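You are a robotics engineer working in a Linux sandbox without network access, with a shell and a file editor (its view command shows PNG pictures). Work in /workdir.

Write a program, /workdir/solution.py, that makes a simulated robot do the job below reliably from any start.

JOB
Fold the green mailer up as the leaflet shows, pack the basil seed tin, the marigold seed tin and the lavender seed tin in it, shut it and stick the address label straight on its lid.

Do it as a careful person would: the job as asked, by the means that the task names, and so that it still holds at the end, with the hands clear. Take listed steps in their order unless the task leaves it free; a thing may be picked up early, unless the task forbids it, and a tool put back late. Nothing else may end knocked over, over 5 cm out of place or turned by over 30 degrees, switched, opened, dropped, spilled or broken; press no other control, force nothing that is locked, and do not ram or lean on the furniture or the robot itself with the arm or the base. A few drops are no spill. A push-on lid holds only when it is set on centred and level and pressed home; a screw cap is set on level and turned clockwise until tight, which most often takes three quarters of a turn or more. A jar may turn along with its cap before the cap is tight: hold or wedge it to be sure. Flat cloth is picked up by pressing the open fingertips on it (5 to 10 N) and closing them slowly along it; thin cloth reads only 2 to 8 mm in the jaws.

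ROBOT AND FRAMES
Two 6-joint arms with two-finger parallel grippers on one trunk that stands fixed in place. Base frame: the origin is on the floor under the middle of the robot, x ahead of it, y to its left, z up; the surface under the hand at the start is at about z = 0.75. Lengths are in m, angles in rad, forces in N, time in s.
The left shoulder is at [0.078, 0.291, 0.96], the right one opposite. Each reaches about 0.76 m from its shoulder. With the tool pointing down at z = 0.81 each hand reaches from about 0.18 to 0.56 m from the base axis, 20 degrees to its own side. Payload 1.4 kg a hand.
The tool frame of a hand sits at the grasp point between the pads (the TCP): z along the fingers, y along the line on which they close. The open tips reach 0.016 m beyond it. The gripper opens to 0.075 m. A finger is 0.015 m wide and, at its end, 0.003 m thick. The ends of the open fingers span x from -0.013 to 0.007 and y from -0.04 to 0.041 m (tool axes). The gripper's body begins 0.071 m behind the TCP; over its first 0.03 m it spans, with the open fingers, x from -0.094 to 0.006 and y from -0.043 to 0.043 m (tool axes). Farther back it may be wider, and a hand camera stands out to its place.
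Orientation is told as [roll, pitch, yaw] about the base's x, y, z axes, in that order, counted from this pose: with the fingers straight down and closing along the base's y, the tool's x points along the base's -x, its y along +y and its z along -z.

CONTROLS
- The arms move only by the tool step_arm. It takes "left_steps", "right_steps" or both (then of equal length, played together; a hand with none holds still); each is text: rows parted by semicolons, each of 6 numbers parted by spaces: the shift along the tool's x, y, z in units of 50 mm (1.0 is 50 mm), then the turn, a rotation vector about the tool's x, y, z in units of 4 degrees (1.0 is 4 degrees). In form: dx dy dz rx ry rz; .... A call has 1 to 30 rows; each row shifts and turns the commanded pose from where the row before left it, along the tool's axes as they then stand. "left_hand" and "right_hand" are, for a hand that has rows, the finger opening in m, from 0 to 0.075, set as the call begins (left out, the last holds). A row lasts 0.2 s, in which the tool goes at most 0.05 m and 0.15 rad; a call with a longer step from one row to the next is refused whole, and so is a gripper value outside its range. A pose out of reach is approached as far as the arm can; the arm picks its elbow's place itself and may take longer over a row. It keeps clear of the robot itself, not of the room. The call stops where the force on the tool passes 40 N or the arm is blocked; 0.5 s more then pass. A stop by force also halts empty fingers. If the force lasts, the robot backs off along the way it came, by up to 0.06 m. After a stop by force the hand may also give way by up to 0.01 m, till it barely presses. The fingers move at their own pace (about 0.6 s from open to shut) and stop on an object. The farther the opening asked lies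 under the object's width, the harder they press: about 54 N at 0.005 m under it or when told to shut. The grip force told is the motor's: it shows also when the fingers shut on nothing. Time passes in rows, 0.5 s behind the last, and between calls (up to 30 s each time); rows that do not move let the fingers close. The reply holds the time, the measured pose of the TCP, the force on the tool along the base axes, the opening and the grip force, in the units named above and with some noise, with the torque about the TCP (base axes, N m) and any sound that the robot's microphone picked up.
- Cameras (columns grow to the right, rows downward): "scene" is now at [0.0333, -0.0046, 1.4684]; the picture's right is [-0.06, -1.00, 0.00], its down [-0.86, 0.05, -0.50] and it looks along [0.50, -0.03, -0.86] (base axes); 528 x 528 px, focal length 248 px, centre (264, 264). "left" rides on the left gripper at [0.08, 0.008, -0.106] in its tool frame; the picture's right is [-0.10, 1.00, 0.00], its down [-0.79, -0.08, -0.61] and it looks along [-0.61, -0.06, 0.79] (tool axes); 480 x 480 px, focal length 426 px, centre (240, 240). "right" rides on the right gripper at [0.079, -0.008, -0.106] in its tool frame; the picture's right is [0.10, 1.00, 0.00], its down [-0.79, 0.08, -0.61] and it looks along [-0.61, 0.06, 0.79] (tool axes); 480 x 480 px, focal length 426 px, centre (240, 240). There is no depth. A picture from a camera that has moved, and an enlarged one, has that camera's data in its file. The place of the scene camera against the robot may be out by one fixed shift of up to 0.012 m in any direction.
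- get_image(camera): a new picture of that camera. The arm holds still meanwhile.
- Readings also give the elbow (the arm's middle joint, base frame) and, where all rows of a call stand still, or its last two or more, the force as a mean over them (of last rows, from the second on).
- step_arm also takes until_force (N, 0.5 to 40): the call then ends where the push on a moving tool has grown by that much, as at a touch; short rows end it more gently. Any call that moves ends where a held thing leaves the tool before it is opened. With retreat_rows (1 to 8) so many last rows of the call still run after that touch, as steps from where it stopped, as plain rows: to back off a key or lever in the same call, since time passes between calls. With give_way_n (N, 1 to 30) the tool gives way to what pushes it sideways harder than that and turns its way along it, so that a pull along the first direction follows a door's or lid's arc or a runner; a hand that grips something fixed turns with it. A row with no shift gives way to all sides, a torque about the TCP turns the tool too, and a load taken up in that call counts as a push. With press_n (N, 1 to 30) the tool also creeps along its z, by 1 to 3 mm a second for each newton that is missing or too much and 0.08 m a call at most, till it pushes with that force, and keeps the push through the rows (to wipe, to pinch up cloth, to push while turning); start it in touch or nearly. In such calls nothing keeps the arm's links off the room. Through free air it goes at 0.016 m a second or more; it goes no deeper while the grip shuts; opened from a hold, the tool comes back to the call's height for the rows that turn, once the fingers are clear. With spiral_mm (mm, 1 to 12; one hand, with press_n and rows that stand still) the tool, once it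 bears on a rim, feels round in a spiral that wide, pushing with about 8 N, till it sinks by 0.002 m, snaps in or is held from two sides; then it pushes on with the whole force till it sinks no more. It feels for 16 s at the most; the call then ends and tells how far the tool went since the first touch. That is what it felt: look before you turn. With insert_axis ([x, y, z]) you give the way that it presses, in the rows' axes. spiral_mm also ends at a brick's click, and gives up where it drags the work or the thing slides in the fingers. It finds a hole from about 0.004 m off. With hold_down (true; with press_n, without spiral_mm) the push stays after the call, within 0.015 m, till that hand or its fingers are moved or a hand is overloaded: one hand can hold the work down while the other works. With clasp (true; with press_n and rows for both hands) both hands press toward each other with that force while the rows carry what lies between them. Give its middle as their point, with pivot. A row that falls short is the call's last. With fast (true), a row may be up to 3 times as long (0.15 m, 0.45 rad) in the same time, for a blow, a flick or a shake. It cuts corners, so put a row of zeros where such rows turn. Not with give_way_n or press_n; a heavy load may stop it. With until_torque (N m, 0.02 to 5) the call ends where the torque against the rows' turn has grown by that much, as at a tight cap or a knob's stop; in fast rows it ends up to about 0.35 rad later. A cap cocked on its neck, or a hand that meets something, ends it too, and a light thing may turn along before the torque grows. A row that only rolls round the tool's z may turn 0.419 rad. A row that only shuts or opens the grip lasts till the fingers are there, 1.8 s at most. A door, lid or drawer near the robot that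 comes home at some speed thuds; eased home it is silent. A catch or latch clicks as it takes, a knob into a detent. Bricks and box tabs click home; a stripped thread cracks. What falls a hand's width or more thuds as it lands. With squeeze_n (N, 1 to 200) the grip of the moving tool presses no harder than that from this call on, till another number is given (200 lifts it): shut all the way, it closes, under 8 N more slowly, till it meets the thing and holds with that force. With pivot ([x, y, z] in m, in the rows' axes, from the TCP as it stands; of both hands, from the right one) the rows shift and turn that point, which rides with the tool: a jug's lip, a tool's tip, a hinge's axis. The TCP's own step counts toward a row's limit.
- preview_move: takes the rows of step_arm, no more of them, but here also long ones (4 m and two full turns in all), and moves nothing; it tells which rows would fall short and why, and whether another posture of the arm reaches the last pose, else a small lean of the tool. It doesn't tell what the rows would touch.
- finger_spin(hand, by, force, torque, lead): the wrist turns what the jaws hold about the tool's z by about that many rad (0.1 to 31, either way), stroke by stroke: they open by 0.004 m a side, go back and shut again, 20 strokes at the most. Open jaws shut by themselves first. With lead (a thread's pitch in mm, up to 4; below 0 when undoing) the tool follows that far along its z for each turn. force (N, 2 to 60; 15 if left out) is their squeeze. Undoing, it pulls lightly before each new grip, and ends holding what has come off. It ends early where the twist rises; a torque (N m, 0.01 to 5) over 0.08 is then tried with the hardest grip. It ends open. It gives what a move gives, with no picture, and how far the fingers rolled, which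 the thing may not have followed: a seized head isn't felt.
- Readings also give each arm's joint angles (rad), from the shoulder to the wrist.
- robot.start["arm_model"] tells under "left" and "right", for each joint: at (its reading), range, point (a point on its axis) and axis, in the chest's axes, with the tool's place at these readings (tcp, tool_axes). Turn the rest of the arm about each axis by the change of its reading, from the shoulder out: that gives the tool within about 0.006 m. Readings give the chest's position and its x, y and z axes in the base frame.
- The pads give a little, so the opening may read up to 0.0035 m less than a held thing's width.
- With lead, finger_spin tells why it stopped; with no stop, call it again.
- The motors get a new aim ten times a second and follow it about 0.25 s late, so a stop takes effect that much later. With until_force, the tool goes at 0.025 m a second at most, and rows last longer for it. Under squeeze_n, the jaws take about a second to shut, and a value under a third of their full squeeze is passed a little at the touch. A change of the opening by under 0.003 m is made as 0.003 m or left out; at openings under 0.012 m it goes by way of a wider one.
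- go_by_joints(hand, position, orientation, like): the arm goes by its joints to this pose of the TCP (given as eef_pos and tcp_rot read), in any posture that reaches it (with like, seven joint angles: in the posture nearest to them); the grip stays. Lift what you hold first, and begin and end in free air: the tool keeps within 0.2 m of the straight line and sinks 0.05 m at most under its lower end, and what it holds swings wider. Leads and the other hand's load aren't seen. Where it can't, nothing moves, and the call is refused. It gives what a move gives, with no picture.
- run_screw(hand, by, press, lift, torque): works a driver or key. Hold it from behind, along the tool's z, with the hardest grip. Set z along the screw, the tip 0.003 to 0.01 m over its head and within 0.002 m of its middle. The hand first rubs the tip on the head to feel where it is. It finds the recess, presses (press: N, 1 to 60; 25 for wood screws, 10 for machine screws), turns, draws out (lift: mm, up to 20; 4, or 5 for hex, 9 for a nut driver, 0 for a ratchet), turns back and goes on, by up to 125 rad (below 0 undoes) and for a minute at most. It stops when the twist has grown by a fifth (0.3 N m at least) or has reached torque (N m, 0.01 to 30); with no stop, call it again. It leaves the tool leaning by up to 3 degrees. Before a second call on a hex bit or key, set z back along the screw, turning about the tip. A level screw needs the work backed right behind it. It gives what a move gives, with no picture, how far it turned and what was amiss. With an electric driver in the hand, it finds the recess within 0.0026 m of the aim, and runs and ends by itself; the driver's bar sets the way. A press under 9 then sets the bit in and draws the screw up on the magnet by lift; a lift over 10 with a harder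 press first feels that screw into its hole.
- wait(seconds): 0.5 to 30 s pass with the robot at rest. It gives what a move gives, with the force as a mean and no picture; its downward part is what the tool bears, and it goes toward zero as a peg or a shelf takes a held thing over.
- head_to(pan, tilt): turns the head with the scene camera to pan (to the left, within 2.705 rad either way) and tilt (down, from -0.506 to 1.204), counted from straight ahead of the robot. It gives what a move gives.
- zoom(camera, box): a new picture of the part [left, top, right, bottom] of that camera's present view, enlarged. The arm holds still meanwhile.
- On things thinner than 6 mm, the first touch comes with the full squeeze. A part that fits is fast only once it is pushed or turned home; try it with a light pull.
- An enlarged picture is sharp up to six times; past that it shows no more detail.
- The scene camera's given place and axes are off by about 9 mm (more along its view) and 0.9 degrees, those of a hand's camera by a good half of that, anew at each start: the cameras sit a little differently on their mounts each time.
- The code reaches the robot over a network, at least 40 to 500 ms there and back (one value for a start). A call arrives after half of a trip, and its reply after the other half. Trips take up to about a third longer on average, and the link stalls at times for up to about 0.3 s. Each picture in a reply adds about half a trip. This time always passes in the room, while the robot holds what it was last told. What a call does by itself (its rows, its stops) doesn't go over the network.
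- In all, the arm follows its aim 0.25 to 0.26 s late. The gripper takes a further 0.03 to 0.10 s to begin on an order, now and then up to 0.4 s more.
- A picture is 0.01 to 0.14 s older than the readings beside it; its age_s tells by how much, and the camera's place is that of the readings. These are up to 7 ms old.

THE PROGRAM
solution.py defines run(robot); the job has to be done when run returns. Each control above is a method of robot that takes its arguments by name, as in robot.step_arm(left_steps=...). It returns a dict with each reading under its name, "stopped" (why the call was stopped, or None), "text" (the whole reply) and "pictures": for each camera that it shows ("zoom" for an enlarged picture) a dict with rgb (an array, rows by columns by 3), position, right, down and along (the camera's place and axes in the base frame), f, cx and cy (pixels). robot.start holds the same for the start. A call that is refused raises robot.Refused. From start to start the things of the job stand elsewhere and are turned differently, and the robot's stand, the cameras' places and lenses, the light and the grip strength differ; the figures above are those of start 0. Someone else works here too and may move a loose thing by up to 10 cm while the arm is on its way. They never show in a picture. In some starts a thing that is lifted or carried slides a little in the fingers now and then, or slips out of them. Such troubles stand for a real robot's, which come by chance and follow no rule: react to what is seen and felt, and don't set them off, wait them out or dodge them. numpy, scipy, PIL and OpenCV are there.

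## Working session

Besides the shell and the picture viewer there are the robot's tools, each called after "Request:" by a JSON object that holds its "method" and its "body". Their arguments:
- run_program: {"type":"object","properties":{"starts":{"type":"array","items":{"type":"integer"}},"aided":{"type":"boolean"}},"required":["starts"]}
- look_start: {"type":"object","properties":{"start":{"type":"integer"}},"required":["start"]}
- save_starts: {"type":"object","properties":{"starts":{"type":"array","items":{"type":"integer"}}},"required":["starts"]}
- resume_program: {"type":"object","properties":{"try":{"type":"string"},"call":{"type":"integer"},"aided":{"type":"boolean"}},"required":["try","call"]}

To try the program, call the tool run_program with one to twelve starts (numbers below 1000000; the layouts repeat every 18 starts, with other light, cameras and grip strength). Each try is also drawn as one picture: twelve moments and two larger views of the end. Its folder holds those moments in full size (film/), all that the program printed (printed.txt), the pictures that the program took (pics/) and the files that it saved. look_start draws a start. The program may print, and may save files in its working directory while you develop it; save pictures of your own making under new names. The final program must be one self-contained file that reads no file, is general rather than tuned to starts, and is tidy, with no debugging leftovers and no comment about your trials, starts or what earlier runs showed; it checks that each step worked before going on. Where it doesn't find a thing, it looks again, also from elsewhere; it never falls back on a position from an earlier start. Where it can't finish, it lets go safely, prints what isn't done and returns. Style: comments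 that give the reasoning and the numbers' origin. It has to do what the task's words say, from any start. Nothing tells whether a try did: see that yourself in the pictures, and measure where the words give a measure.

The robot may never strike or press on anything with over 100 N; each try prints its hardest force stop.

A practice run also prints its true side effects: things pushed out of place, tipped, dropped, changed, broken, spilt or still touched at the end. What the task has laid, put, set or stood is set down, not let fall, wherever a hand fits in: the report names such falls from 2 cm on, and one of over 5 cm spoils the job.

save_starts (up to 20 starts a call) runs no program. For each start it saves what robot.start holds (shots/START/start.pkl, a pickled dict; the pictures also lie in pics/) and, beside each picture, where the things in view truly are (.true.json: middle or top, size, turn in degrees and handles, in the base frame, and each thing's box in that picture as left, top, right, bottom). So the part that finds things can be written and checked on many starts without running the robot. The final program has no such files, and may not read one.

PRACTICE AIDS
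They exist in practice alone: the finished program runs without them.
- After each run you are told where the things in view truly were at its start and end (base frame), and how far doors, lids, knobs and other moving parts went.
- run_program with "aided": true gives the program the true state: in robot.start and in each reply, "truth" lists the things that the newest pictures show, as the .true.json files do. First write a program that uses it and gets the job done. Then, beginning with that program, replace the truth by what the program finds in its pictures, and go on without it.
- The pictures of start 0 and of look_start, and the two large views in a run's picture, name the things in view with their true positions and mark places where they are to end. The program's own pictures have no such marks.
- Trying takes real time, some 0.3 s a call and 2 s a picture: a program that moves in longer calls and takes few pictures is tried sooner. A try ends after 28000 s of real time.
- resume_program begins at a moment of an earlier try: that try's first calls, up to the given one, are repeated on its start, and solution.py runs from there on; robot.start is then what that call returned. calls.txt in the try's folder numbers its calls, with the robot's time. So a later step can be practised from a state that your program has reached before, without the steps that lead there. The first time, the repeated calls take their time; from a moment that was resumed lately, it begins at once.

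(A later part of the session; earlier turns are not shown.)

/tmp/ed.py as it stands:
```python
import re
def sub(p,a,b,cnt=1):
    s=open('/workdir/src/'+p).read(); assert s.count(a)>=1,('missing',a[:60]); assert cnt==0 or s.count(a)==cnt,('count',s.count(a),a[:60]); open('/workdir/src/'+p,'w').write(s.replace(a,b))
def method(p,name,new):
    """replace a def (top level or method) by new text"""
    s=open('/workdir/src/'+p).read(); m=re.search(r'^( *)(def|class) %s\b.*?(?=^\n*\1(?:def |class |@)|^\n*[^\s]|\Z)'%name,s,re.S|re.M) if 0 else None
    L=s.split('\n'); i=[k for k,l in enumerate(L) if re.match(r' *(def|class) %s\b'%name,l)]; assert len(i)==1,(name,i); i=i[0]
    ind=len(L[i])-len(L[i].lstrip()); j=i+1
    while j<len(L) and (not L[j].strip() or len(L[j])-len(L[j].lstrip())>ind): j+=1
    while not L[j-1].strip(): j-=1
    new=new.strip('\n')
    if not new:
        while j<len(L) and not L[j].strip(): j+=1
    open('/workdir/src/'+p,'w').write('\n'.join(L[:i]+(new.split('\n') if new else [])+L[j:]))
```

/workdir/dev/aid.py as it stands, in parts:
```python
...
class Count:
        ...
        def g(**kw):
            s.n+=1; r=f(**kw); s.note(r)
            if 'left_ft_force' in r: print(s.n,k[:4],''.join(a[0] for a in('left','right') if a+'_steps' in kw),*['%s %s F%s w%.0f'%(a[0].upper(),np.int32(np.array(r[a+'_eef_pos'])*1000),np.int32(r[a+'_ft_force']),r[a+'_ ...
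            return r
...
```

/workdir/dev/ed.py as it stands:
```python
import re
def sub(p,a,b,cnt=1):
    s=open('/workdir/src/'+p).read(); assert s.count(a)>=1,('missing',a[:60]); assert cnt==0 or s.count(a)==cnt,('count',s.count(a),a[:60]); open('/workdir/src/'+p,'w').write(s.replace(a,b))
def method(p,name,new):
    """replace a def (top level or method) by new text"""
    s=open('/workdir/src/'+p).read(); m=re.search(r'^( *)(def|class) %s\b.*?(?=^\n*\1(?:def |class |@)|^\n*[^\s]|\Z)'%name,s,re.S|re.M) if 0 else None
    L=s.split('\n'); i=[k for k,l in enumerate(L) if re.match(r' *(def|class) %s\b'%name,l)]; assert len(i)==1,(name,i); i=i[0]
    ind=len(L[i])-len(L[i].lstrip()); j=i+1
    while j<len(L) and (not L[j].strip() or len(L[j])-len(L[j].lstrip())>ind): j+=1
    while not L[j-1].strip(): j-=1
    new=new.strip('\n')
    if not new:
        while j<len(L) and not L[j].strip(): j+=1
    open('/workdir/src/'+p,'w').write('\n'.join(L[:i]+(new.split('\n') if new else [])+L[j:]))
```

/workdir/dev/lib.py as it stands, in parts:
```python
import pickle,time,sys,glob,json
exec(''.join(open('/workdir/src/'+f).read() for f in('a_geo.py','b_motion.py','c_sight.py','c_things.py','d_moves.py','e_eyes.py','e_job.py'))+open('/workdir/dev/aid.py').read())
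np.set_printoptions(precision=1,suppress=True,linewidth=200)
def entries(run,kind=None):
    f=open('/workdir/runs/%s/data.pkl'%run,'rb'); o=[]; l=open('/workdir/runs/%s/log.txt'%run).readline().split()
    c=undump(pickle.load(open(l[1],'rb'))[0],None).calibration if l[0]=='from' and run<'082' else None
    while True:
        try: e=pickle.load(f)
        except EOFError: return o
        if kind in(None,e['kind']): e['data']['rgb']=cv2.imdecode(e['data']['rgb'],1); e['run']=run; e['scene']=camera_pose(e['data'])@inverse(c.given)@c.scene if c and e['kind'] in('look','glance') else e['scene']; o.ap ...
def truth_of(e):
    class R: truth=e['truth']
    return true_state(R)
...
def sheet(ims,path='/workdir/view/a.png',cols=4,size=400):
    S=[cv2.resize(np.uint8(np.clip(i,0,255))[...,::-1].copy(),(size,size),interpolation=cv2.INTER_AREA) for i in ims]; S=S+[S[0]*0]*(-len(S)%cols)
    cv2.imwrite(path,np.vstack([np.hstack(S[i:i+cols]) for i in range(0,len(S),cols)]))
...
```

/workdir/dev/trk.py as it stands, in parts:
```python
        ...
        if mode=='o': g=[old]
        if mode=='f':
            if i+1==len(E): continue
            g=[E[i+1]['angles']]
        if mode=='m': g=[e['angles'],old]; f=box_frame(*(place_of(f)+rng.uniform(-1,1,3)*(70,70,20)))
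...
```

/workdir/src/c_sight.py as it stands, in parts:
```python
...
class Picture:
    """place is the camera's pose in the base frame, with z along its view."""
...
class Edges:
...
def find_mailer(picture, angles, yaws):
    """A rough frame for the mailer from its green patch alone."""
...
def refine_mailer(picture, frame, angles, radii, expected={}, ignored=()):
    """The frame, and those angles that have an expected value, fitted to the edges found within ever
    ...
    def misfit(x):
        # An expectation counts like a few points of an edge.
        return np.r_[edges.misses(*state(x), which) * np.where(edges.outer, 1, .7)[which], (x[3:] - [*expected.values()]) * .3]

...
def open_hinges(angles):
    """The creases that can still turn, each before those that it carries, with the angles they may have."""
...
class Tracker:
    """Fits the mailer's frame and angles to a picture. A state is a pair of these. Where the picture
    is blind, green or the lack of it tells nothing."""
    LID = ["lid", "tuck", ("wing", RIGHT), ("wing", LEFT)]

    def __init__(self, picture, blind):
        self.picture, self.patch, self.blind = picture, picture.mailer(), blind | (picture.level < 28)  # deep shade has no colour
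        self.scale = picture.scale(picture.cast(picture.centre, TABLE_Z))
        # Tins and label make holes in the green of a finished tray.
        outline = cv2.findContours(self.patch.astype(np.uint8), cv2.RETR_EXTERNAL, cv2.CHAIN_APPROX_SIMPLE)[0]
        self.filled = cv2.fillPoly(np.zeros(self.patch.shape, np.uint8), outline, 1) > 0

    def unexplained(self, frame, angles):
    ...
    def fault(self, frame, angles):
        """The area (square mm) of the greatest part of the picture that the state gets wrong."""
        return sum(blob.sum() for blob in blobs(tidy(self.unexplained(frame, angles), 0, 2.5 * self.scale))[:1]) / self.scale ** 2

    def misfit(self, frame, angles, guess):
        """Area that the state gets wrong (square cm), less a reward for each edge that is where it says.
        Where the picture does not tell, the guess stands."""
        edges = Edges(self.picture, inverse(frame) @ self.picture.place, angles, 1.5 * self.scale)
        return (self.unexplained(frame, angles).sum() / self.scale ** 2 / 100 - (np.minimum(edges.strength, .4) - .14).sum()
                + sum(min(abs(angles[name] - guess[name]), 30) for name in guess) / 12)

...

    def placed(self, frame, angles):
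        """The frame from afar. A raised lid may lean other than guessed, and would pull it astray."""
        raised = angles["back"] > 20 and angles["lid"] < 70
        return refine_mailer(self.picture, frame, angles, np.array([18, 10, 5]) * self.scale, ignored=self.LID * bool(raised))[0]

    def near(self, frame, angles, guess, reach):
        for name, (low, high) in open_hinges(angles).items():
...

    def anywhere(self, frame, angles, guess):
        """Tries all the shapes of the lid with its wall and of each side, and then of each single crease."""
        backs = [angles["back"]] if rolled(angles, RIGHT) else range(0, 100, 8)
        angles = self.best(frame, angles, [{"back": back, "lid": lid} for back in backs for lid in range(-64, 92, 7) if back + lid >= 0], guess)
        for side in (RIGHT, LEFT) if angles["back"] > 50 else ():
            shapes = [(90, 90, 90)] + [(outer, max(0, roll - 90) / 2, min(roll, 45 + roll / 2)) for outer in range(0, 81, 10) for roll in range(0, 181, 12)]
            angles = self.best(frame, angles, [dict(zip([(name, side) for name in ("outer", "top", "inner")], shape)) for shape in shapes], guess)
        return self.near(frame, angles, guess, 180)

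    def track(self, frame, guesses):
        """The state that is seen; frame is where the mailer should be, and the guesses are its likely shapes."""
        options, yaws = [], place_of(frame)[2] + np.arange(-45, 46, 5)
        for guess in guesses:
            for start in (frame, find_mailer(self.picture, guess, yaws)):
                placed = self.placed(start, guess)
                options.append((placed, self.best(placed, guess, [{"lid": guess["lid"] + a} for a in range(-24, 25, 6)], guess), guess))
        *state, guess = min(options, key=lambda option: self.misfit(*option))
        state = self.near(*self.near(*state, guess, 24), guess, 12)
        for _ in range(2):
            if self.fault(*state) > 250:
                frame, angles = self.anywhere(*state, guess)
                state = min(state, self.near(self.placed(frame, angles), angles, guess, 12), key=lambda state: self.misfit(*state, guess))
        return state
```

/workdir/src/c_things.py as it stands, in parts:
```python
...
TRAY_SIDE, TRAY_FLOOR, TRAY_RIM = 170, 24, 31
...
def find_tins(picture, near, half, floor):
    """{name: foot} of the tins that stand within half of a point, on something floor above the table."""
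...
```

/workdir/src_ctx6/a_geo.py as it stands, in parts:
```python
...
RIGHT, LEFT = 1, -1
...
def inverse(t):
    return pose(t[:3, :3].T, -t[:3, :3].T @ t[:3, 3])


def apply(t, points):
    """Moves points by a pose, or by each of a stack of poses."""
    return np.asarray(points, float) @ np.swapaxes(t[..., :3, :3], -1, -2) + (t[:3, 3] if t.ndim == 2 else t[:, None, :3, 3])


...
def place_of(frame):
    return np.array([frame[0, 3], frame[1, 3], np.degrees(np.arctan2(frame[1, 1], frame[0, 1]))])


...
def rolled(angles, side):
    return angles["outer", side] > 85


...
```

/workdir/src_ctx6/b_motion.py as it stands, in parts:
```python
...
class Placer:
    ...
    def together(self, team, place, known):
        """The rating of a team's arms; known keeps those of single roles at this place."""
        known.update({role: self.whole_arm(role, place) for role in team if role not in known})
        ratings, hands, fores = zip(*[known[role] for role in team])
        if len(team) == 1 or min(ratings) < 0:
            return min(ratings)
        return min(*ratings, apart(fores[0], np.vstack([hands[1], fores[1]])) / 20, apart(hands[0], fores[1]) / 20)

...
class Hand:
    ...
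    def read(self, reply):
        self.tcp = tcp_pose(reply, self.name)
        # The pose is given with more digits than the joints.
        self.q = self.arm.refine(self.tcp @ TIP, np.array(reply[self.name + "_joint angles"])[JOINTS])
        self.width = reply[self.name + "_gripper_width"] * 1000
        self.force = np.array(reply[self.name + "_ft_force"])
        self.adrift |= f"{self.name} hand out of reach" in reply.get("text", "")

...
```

```bash
cd /workdir; export OMP_NUM_THREADS=1 OPENBLAS_NUM_THREADS=1; python3 dev/trk.py o 079_start27 079_start35 079_start36 > /tmp/o1 2>&1 & python3 dev/trk.py f 079_start27 079_start35 > /tmp/o2 2>&1; wait; cat /tmp/o1 /tmp/o2; cat dev/mock.py
```

```text
tart27 6 up the back wall [ 0.  1. -0.] fault 798 back 81(-50) lid -37(+72) tuck 9(-19) Rw 0(+13) Rbe -10(+14) Lw 0(+40) Lfe -8(+11)
tart27 8  right front ear [ 0.  2. -1.] fault 262 
tart27 12 e left front ear [-1. -0. -1.] fault 242 Lfe 92(-92)
tart27 24 fold in the tuck [ 0.  0. -1.] fault 124 lid -44(+33) tuck 82(-70) Rw 81(+15) Lw 81(+6)
tart27 27 the marigold tin [ 0.  0. -0.] fault 30 lid -44(+5)
tart27 30 shut the lid [ 0.  1. -1.] fault 361 Lw 81(+3)
tart35 1 p the front wall [ 0. -0.  0.] fault 185 front 62(-24)
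tart35 3 up the back wall [ 0. -1.  0.] fault 25 Lfe -10(+16)
tart35 5 up the back wall [-18. -24.  12.] fault 4439 back 89(-79) lid -44(+70) tuck 7(+43) front 79(+4) Rw 0(+59) Rbe -40(+40) Lbe 0(+16) Lo 0(+84) Lr 0(+23)
tart35 6  right front ear [-0. -0.  1.] fault 0 Lbe 0(-41)
tart35 7  right front ear [-0. -0.  1.] fault 33 Rfe 91(-91)
35 looks 3.3s each frame [-0.4 -0.5  0. ] [3.1 4.  2.1] roll 0.1±0.2 front 0.5±0.4 back 1.4±0.6 lid -1.6±1.9 front ear -0.1±0.8 back ear -0.3±0.7 wing 1.3±1.4 tuck -0.1±2.1
tart27 6 up the back wall [ 1.  1. -0.] fault 112 Lfe -8(+11)
tart27 8  right front ear [ 0.  2. -1.] fault 262 
tart27 21 in the left wing [-0.  0. -0.] fault 20 Lw 0(+24)
tart27 23 n the right wing [-0.  1. -0.] fault 525 lid -11(-33) tuck 5(+72) Lw 81(+8)
tart27 24 fold in the tuck [-0.  0. -1.] fault 271 
tart27 27 the marigold tin [ 0.  0. -0.] fault 30 lid -44(+5)
tart27 30 shut the lid [ 0.  1. -1.] fault 361 Lw 81(+3)
tart35 1 p the front wall [0. 2. 1.] fault 816 
tart35 3 up the back wall [ 0. -1.  0.] fault 30 Lfe -10(+16)
tart35 6  right front ear [-0. -0.  1.] fault 81 Rfe -10(+99) Lbe 0(-41)
30 looks 3.8s each frame [ 0.3  0.2 -0.3] [0.5 0.7 0.6] roll 0.0±0.0 front 0.6±0.4 back 1.3±0.5 lid -1.5±1.0 front ear 0.2±0.6 back ear -0.3±0.7 wing 1.3±1.2 tuck 2.5±3.8
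# smoke test of the whole job with ideal arms: python3 dev/mock.py <layouts>
exec(open('/workdir/dev/off.py').read())
import traceback
for f in 'aided log snap tinlog lablog keep shot'.split(): globals()[f]=lambda *a,**k:None
def begin(j,what):
    j.report(); j.doing=what
MAX_TRIES=1
REST={'back':dict(),}
class Mock(Job):
    def __init__(s,k):
        s.k=k; st=start_of('075_start%d'%(27,35,36,40)[k%4])
        class R: start=st
        Job.__init__(s,R); H=s.hands; world(s,k); s.hands=H
        for sd,h in H.items(): h.arm=s.arms[sd]; h.q=PARKED.copy(); h.tcp=h.arm.chain(h.q)[0]; h.start_anew()
        s.table=block((s.edge+500,0,TABLE_Z-50),(1000,3000,100)); s.doing=None; s.worst=[]; s.rows=0; s.out=''; s.t0=time.time(); s.total=0
        s.tray=shift(*LAY[k]['tray'],750)
    def report(s):
        if s.doing:
            w=min(s.worst) if s.worst else (99,''); s.total+=s.rows*.2
            t=''.join(w[:2] for w in s.doing.split() if w not in('fold','the','in','up','over','on'))
            s.out+=' %s%s'%(t,'[%.0f %s]'%w if w[0]<8 else '')
        s.worst=[]; s.rows=0
    def call(s,control,**a):
        for sd,h in s.hands.items():
            h.q=h.goal.copy(); h.tcp=h.arm.chain(h.q)[0]
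            w=a.get(NAME[sd]+'_hand')
            if w is not None:
                sq=a.get('squeeze_n',200)
                h.width=h.width-5 if sq==12 else 41 if sq==25 else max(w*1000,1.5)
        s.clicks+=1; s.rows+=a.get('seconds',.5)*5
        return dict(stopped=None,text='')
    def play(s,goals,*a,**k):
        n=max(map(len,goals.values())); s.rows+=n
        for i in sorted({*range(0,n,3),n-1}):
            B={sd:arm_balls(h.arm,goals[sd][min(i,len(goals[sd])-1)] if sd in goals else h.goal,min(h.width,k.get('widths',a[0] if a else {}).get(sd,99))) for sd,h in s.hands.items()}
            for sd in goals:
                m=np.vstack(B[sd][:2]); c=NAME[sd][0]
                for nm,b in [('robot',ROBOT)]+[(nm,[b]) for nm,b in s.things.items()]:
                    if not(nm=='tray' and 'pack' in s.doing or nm=='feeder' and 'label' in s.doing): s.worst.append((Obstacles(b).distance(m[:,:3],m[:,3]),c+'-'+nm))
                s.worst+=[(apart(m,np.vstack(B[-sd]))+7,'arms'),(apart(B[sd][0],B[sd][2]),c+'-self')]
        for sd,run in goals.items():
            d=np.abs(np.diff([s.hands[sd].goal]+run,axis=0)).max()
            if d>.3: s.worst.append((-d*100,'jump'))
        Job.play(s,goals,*a,**k)
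    def look(s,parked=True):
        a=s.angles
        if a['front']>60 and not a['front ear',1]: a['front ear',1]=a['front ear',-1]=-10
        if a['back']>60 and not a['back ear',1]: a['back ear',1]=a['back ear',-1]=-15
        if s.doing and 'pack' in s.doing and not s.moves and s.did: s.packed[s.doing.split()[2]]=1
    def pack_tin(s,name): s.did=0; Job.pack_tin(s,name); s.did=1; s.packed[name]=1
    def glance(s): pass
    def overview(s): pass
    def see_feeder(s,p): pass
    def find_tin(s,name): return s.tray[:3,3]+dict(basil=(40,40,24),marigold=(-40,40,24),lavender=(40,-40,24))[name]
    def drag(s,fr,*t): s.out+=' D%s'%place_of(fr[-1]).round().astype(int); Job.drag(s,fr,*t)
    def carry(s,fr,*t): s.out+=' C%s'%place_of(fr[-1]).round().astype(int); Job.carry(s,fr,*t)
    def withdraw(s): traceback.print_exc(limit=-4,file=sys.stdout); raise Trouble('stop')
if __name__=='__main__':
  for k in map(int,sys.argv[1:]):
    j=Mock(k)
    try: j.work()
    except Trouble as e: j.out+=' GAVE UP %s'%e
    j.report(); print(k,'%.0fs cpu %.0fs'%(j.total,time.time()-j.t0),re.sub(r'\[ ','[',re.sub(' +',' ',j.out)),flush=True)
```

```bash
cd /workdir; cat > /tmp/e.py <<'EOF'
exec(open('/workdir/dev/ed.py').read())
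sub('c_sight.py','''    LID = ["lid", "tuck", ("wing", RIGHT), ("wing", LEFT)]
''','''    LID = ["back", "lid", "tuck", ("wing", RIGHT), ("wing", LEFT), ("back ear", RIGHT), ("back ear", LEFT)]
''')
method('c_sight.py','placed','''
    def placed(self, frame, angles):
        """The frame from afar. The lid may lean other than guessed, and would pull it astray."""
        ignored = self.LID if angles["front"] > 30 and angles["lid"] < 70 else ()
        return refine_mailer(self.picture, frame, angles, np.array([18, 10, 5]) * self.scale, ignored=ignored)[0]
''')
method('c_sight.py','near','''
    def near(self, frame, angles, guess, *reaches):
        """Turns one crease after the other to its best angle within reach, and then fits them all together."""
        for reach in reaches:
            for name, (low, high) in open_hinges(angles).items():
                values = angles[name] + np.arange(-reach, reach + 1, 4 if reach < 30 else 6)
                angles = self.best(frame, angles, [{name: a} for a in values if low <= a <= high], guess)
            hinges = open_hinges(angles)
            frame, angles = refine_mailer(self.picture, frame, angles, np.array([4, 2.5]) * self.scale, {name: guess[name] for name in hinges})
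            angles.update({name: np.clip(angles[name], *hinges[name]) for name in hinges})
        return frame, angles
''')
method('c_sight.py','anywhere','''
    def anywhere(self, frame, guess):
        """Tries all the shapes of the lid with its wall, and of each side."""
        backs = [guess["back"]] if rolled(guess, RIGHT) else range(0, 100, 8)
        angles = self.best(frame, guess, [{"back": back, "lid": lid} for back in backs for lid in range(-64, 92, 6) if back + lid >= 0], guess)
        for side in (RIGHT, LEFT) if angles["back"] > 50 else ():
            shapes = [(90, 90, 90)] + [(outer, max(0, roll - 90) / 2, min(roll, 45 + roll / 2)) for outer in range(0, 81, 10) for roll in range(0, 181, 12)]
            angles = self.best(frame, angles, [dict(zip([(name, side) for name in ("outer", "top", "inner")], shape)) for shape in shapes], guess)
        return self.near(frame, angles, guess, 16, 180)
''')
method('c_sight.py','track','''
    def track(self, frame, guesses):
        """The state that is seen; frame is where the mailer should be, and the guesses are its likely shapes."""
        def least(options):
            return min(options, key=lambda option: self.misfit(*option))

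        options, yaws = [], place_of(frame)[2] + np.arange(-45, 46, 5)
        for guess in guesses:
            frames = [self.placed(start, guess) for start in (frame, find_mailer(self.picture, guess, yaws))]
            leaning = [{"lid": guess["lid"] + a} for a in range(-24, 25, 6)]
            options.append(least((placed, self.best(placed, guess, leaning, guess), guess) for placed in frames))
        best = least((*self.near(*option, 24), option[2]) for option in options)
        best = *self.near(*best, 180), best[2]
        if self.fault(*best[:2]) > 400:
            frames = [self.placed(frame, best[2]), self.placed(find_mailer(self.picture, best[1], yaws), best[2])]
            best = least([best] + [(*self.anywhere(placed, best[2]), best[2]) for placed in frames])
        return self.near(*best, 8)
''')
s=open('/workdir/dev/trk.py').read()
s=s.replace("if mode=='f':","if mode in 'fg':").replace("g=[E[i+1]['angles']]","g=[E[i+1]['angles']]+[old if 0 else a]*(mode=='g')\n            if mode=='g': g[1]={k:v+rng.normal()*2*(abs(v)>3) for k,v in a.items()}")
open('/workdir/dev/trk.py','w').write(s)
EOF
python3 /tmp/e.py; export OMP_NUM_THREADS=1 OPENBLAS_NUM_THREADS=1; python3 dev/trk.py o 079_start27 079_start35 > /tmp/o1 2>&1 & python3 dev/trk.py g 079_start27 079_start35 > /tmp/o2 2>&1; wait; cat /tmp/o1 /tmp/o2
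```

```text
tart27 6 up the back wall [ 2.  1. -1.] fault 338 back 81(-8) lid -37(+14) Lw 0(+76) Lfe -8(+10)
tart27 8  right front ear [ 0.  2. -1.] fault 262 
tart27 20 e left side wall [ 1.  1. -1.] fault 0 lid -44(+7) Rw 0(+16) Lw 0(+22)
tart27 24 fold in the tuck [ 0.  0. -1.] fault 129 lid -44(+34) tuck 82(-72) Rw 81(+14) Lw 81(+6)
tart27 27 the marigold tin [ 0.  0. -0.] fault 30 lid -44(+5)
tart27 30 shut the lid [ 0.  1. -1.] fault 361 
tart35 1 p the front wall [0. 2. 1.] fault 816 
tart35 3 up the back wall [ 0. -1.  0.] fault 30 Lfe -10(+16)
tart35 6  right front ear [-0. -0.  1.] fault 0 Lbe 0(-41)
32 looks 3.8s each frame [ 0.3  0.2 -0.3] [0.6 0.7 0.6] roll 0.1±0.2 front 0.6±0.4 back 1.4±0.6 lid -1.6±1.9 front ear 0.1±0.7 back ear -0.3±0.7 wing 1.1±0.7 tuck -0.1±2.6
tart27 6 up the back wall [ 1.  1. -0.] fault 112 Lfe -8(+11)
tart27 8  right front ear [ 0.  2. -1.] fault 262 
tart27 18  left inner wall [5. 1. 0.] fault 78 lid -45(+8) Rw 0(+27) Lfe 91(-10)
tart27 23 n the right wing [ 1.  1. -0.] fault 32 lid -11(+7)
tart27 24 fold in the tuck [-1.  1. -1.] fault 502 Rw 81(-4) Lw 81(+3)
tart27 27 the marigold tin [ 0.  0. -0.] fault 30 lid -44(+5)
tart27 30 shut the lid [ 0.  1. -1.] fault 361 Lw 81(+3)
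tart35 1 p the front wall [0. 2. 1.] fault 816 
tart35 3 up the back wall [ 0. -1.  0.] fault 30 Lfe -10(+16)
tart35 6  right front ear [-0. -0.  1.] fault 0 Lbe 0(-41)
30 looks 3.7s each frame [ 0.4  0.3 -0.3] [1.  0.7 0.6] roll 0.0±0.3 front 0.5±0.3 back 1.5±0.7 lid -1.5±1.4 front ear 0.1±0.8 back ear -0.3±0.7 wing 0.9±1.0 tuck 1.4±1.7
```

```bash
cd /workdir; cat > /tmp/e.py <<'EOF'
exec(open('/workdir/dev/ed.py').read())
sub('c_sight.py','''            frames = [self.placed(start, guess) for start in (frame, find_mailer(self.picture, guess, yaws))]
            leaning''','''            frames = frame, self.placed(frame, guess), self.placed(find_mailer(self.picture, guess, yaws), guess)
            leaning''')
sub('c_sight.py','''        return self.near(*best, 8)''','''        return self.near(refine_mailer(self.picture, *best[:2], [8 * self.scale])[0], *best[1:], 8)''')
EOF
python3 /tmp/e.py; export OMP_NUM_THREADS=1 OPENBLAS_NUM_THREADS=1; python3 dev/trk.py g 079_start27 > /tmp/o2 2>&1 & cat > /tmp/v.py <<'EOF'
exec(open('/workdir/dev/lib.py').read())
VERBOSE=1
run='079_start27'; E=entries(run,'look'); ims=[]
for e in E[25:]:
    P=Picture(e['data'],e['scene']); F,a=truth_of(e); F=e['G']@F
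    r=find_tins(P,F[:3,3],75,2); print(e['doing'],{k:apply(inverse(F),v)[:2] for k,v in r.items()},{k:(v-apply(e['G'],np.array(e['truth'][k+' seed tin']['centre'])*1000))[:2] for k,v in r.items()})
for e in entries(run,'tinhand'):
    P=Picture(e['data'],e['cam']); ims.append(P.rgb)
    t=apply(e['G'],np.array(e['truth'][e['name']+' seed tin']['centre'])*1000)
    if e['tag']=='over':
        r=find_tins(P,t,30,TRAY_FLOOR); print(e['name'],{k:(v-t) for k,v in r.items()},'tip',e['tip'][:3,3]-t)
sheet(ims,cols=3,size=400)
EOF
python3 /tmp/v.py; wait; cat /tmp/o2
```

```text
pack the basil tin {} {}
      ring 0.60 hue 109 basil
pack the basil tin {'basil': array([ 4.5, 20.2])} {'basil': array([ 0.4, -0.2])}
      ring 0.59 hue 109 basil
      ring 0.44 hue 25 marigold
pack the marigold tin {'basil': array([ 4.5, 20.2]), 'marigold': array([43. , -5.1])} {'basil': array([ 0.4, -0.2]), 'marigold': array([-0. , -0.9])}
      ring 0.57 hue 108 basil
      ring 0.50 hue 300 lavender
      ring 0.43 hue 25 marigold
pack the lavender tin {'basil': array([ 5. , 20.3]), 'lavender': array([-44.7,  -5.2]), 'marigold': array([43.5, -5. ])} {'basil': array([ 0.4, -0.7]), 'lavender': array([1.1, 0. ]), 'marigold': array([ 1. , -0.4])}
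      ring 0.58 hue 107 basil
      ring 0.56 hue 301 lavender
      ring 0.44 hue 24 marigold
shut the lid {'basil': array([ 6.2, 21.7]), 'lavender': array([-43.1,  -3.8]), 'marigold': array([45. , -4.1])} {'basil': array([ 1.1, -1.3]), 'lavender': array([ 1.5, -0.7]), 'marigold': array([ 1.5, -0.7])}
      ring 0.56 hue 298 lavender
      ring 0.55 hue 111 basil
      ring 0.44 hue 25 marigold
shut the lid {'lavender': array([-42.2,   9.2]), 'basil': array([ 6.5, 30.7]), 'marigold': array([45.1,  8.3])} {'lavender': array([ 1.5, -0.9]), 'basil': array([ 1.6, -0.9]), 'marigold': array([ 1.5, -0.3])}
      ring 0.54 hue 109 basil
      ring 0.51 hue 298 lavender
      ring 0.43 hue 25 marigold
fold in the right wing {'basil': array([ 7. , 32.3]), 'lavender': array([-41.8,  10.7]), 'marigold': array([45.3,  9.5])} {'basil': array([ 2. , -0.9]), 'lavender': array([ 2., -1.]), 'marigold': array([ 1.5, -1.2])}
      ring 0.49 hue 299 lavender
      ring 0.49 hue 109 basil
      ring 0.43 hue 25 marigold
fold in the right wing {'lavender': array([-42.2,  11.3]), 'basil': array([ 7. , 32.3]), 'marigold': array([45.2,  9. ])} {'lavender': array([ 1.5, -0.5]), 'basil': array([ 1. , -0.9]), 'marigold': array([ 1. , -1.2])}
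      ring 0.85 hue 116 basil
basil {'basil': array([ 4.5, -1.5, -8. ])} tip [ 2.7  3.5 45.2]
      ring 0.88 hue 26 marigold
marigold {'marigold': array([ 3. , -1.5, -8. ])} tip [ 1.9  2.5 45.8]
      ring 0.36 hue 348 tomato
lavender {'tomato': array([ 6., -2., -8.])} tip [ 1.   2.7 46.6]
tart27 6 up the back wall [ 1.  1. -0.] fault 112 Lfe -8(+11)
tart27 8  right front ear [ 0.  2. -1.] fault 262 
tart27 18  left inner wall [5. 1. 0.] fault 78 lid -45(+7) Rw 0(+27) Lfe 91(-10)
tart27 23 n the right wing [ 1.  1. -0.] fault 32 lid -11(+7)
tart27 24 fold in the tuck [-1.  1. -1.] fault 502 Rw 81(-4) Lw 81(+3)
tart27 27 the marigold tin [ 0.  0. -0.] fault 30 lid -44(+5)
tart27 30 shut the lid [ 0.  1. -1.] fault 361 Lw 81(+3)
21 looks 3.2s each frame [ 0.5  0.5 -0.6] [1.  0.7 0.4] roll 0.0±0.2 front 0.6±0.1 back 1.3±0.4 lid -1.3±1.5 front ear -0.1±0.9 back ear -0.0±2.3 wing 0.9±1.0 tuck 0.9±3.4
```

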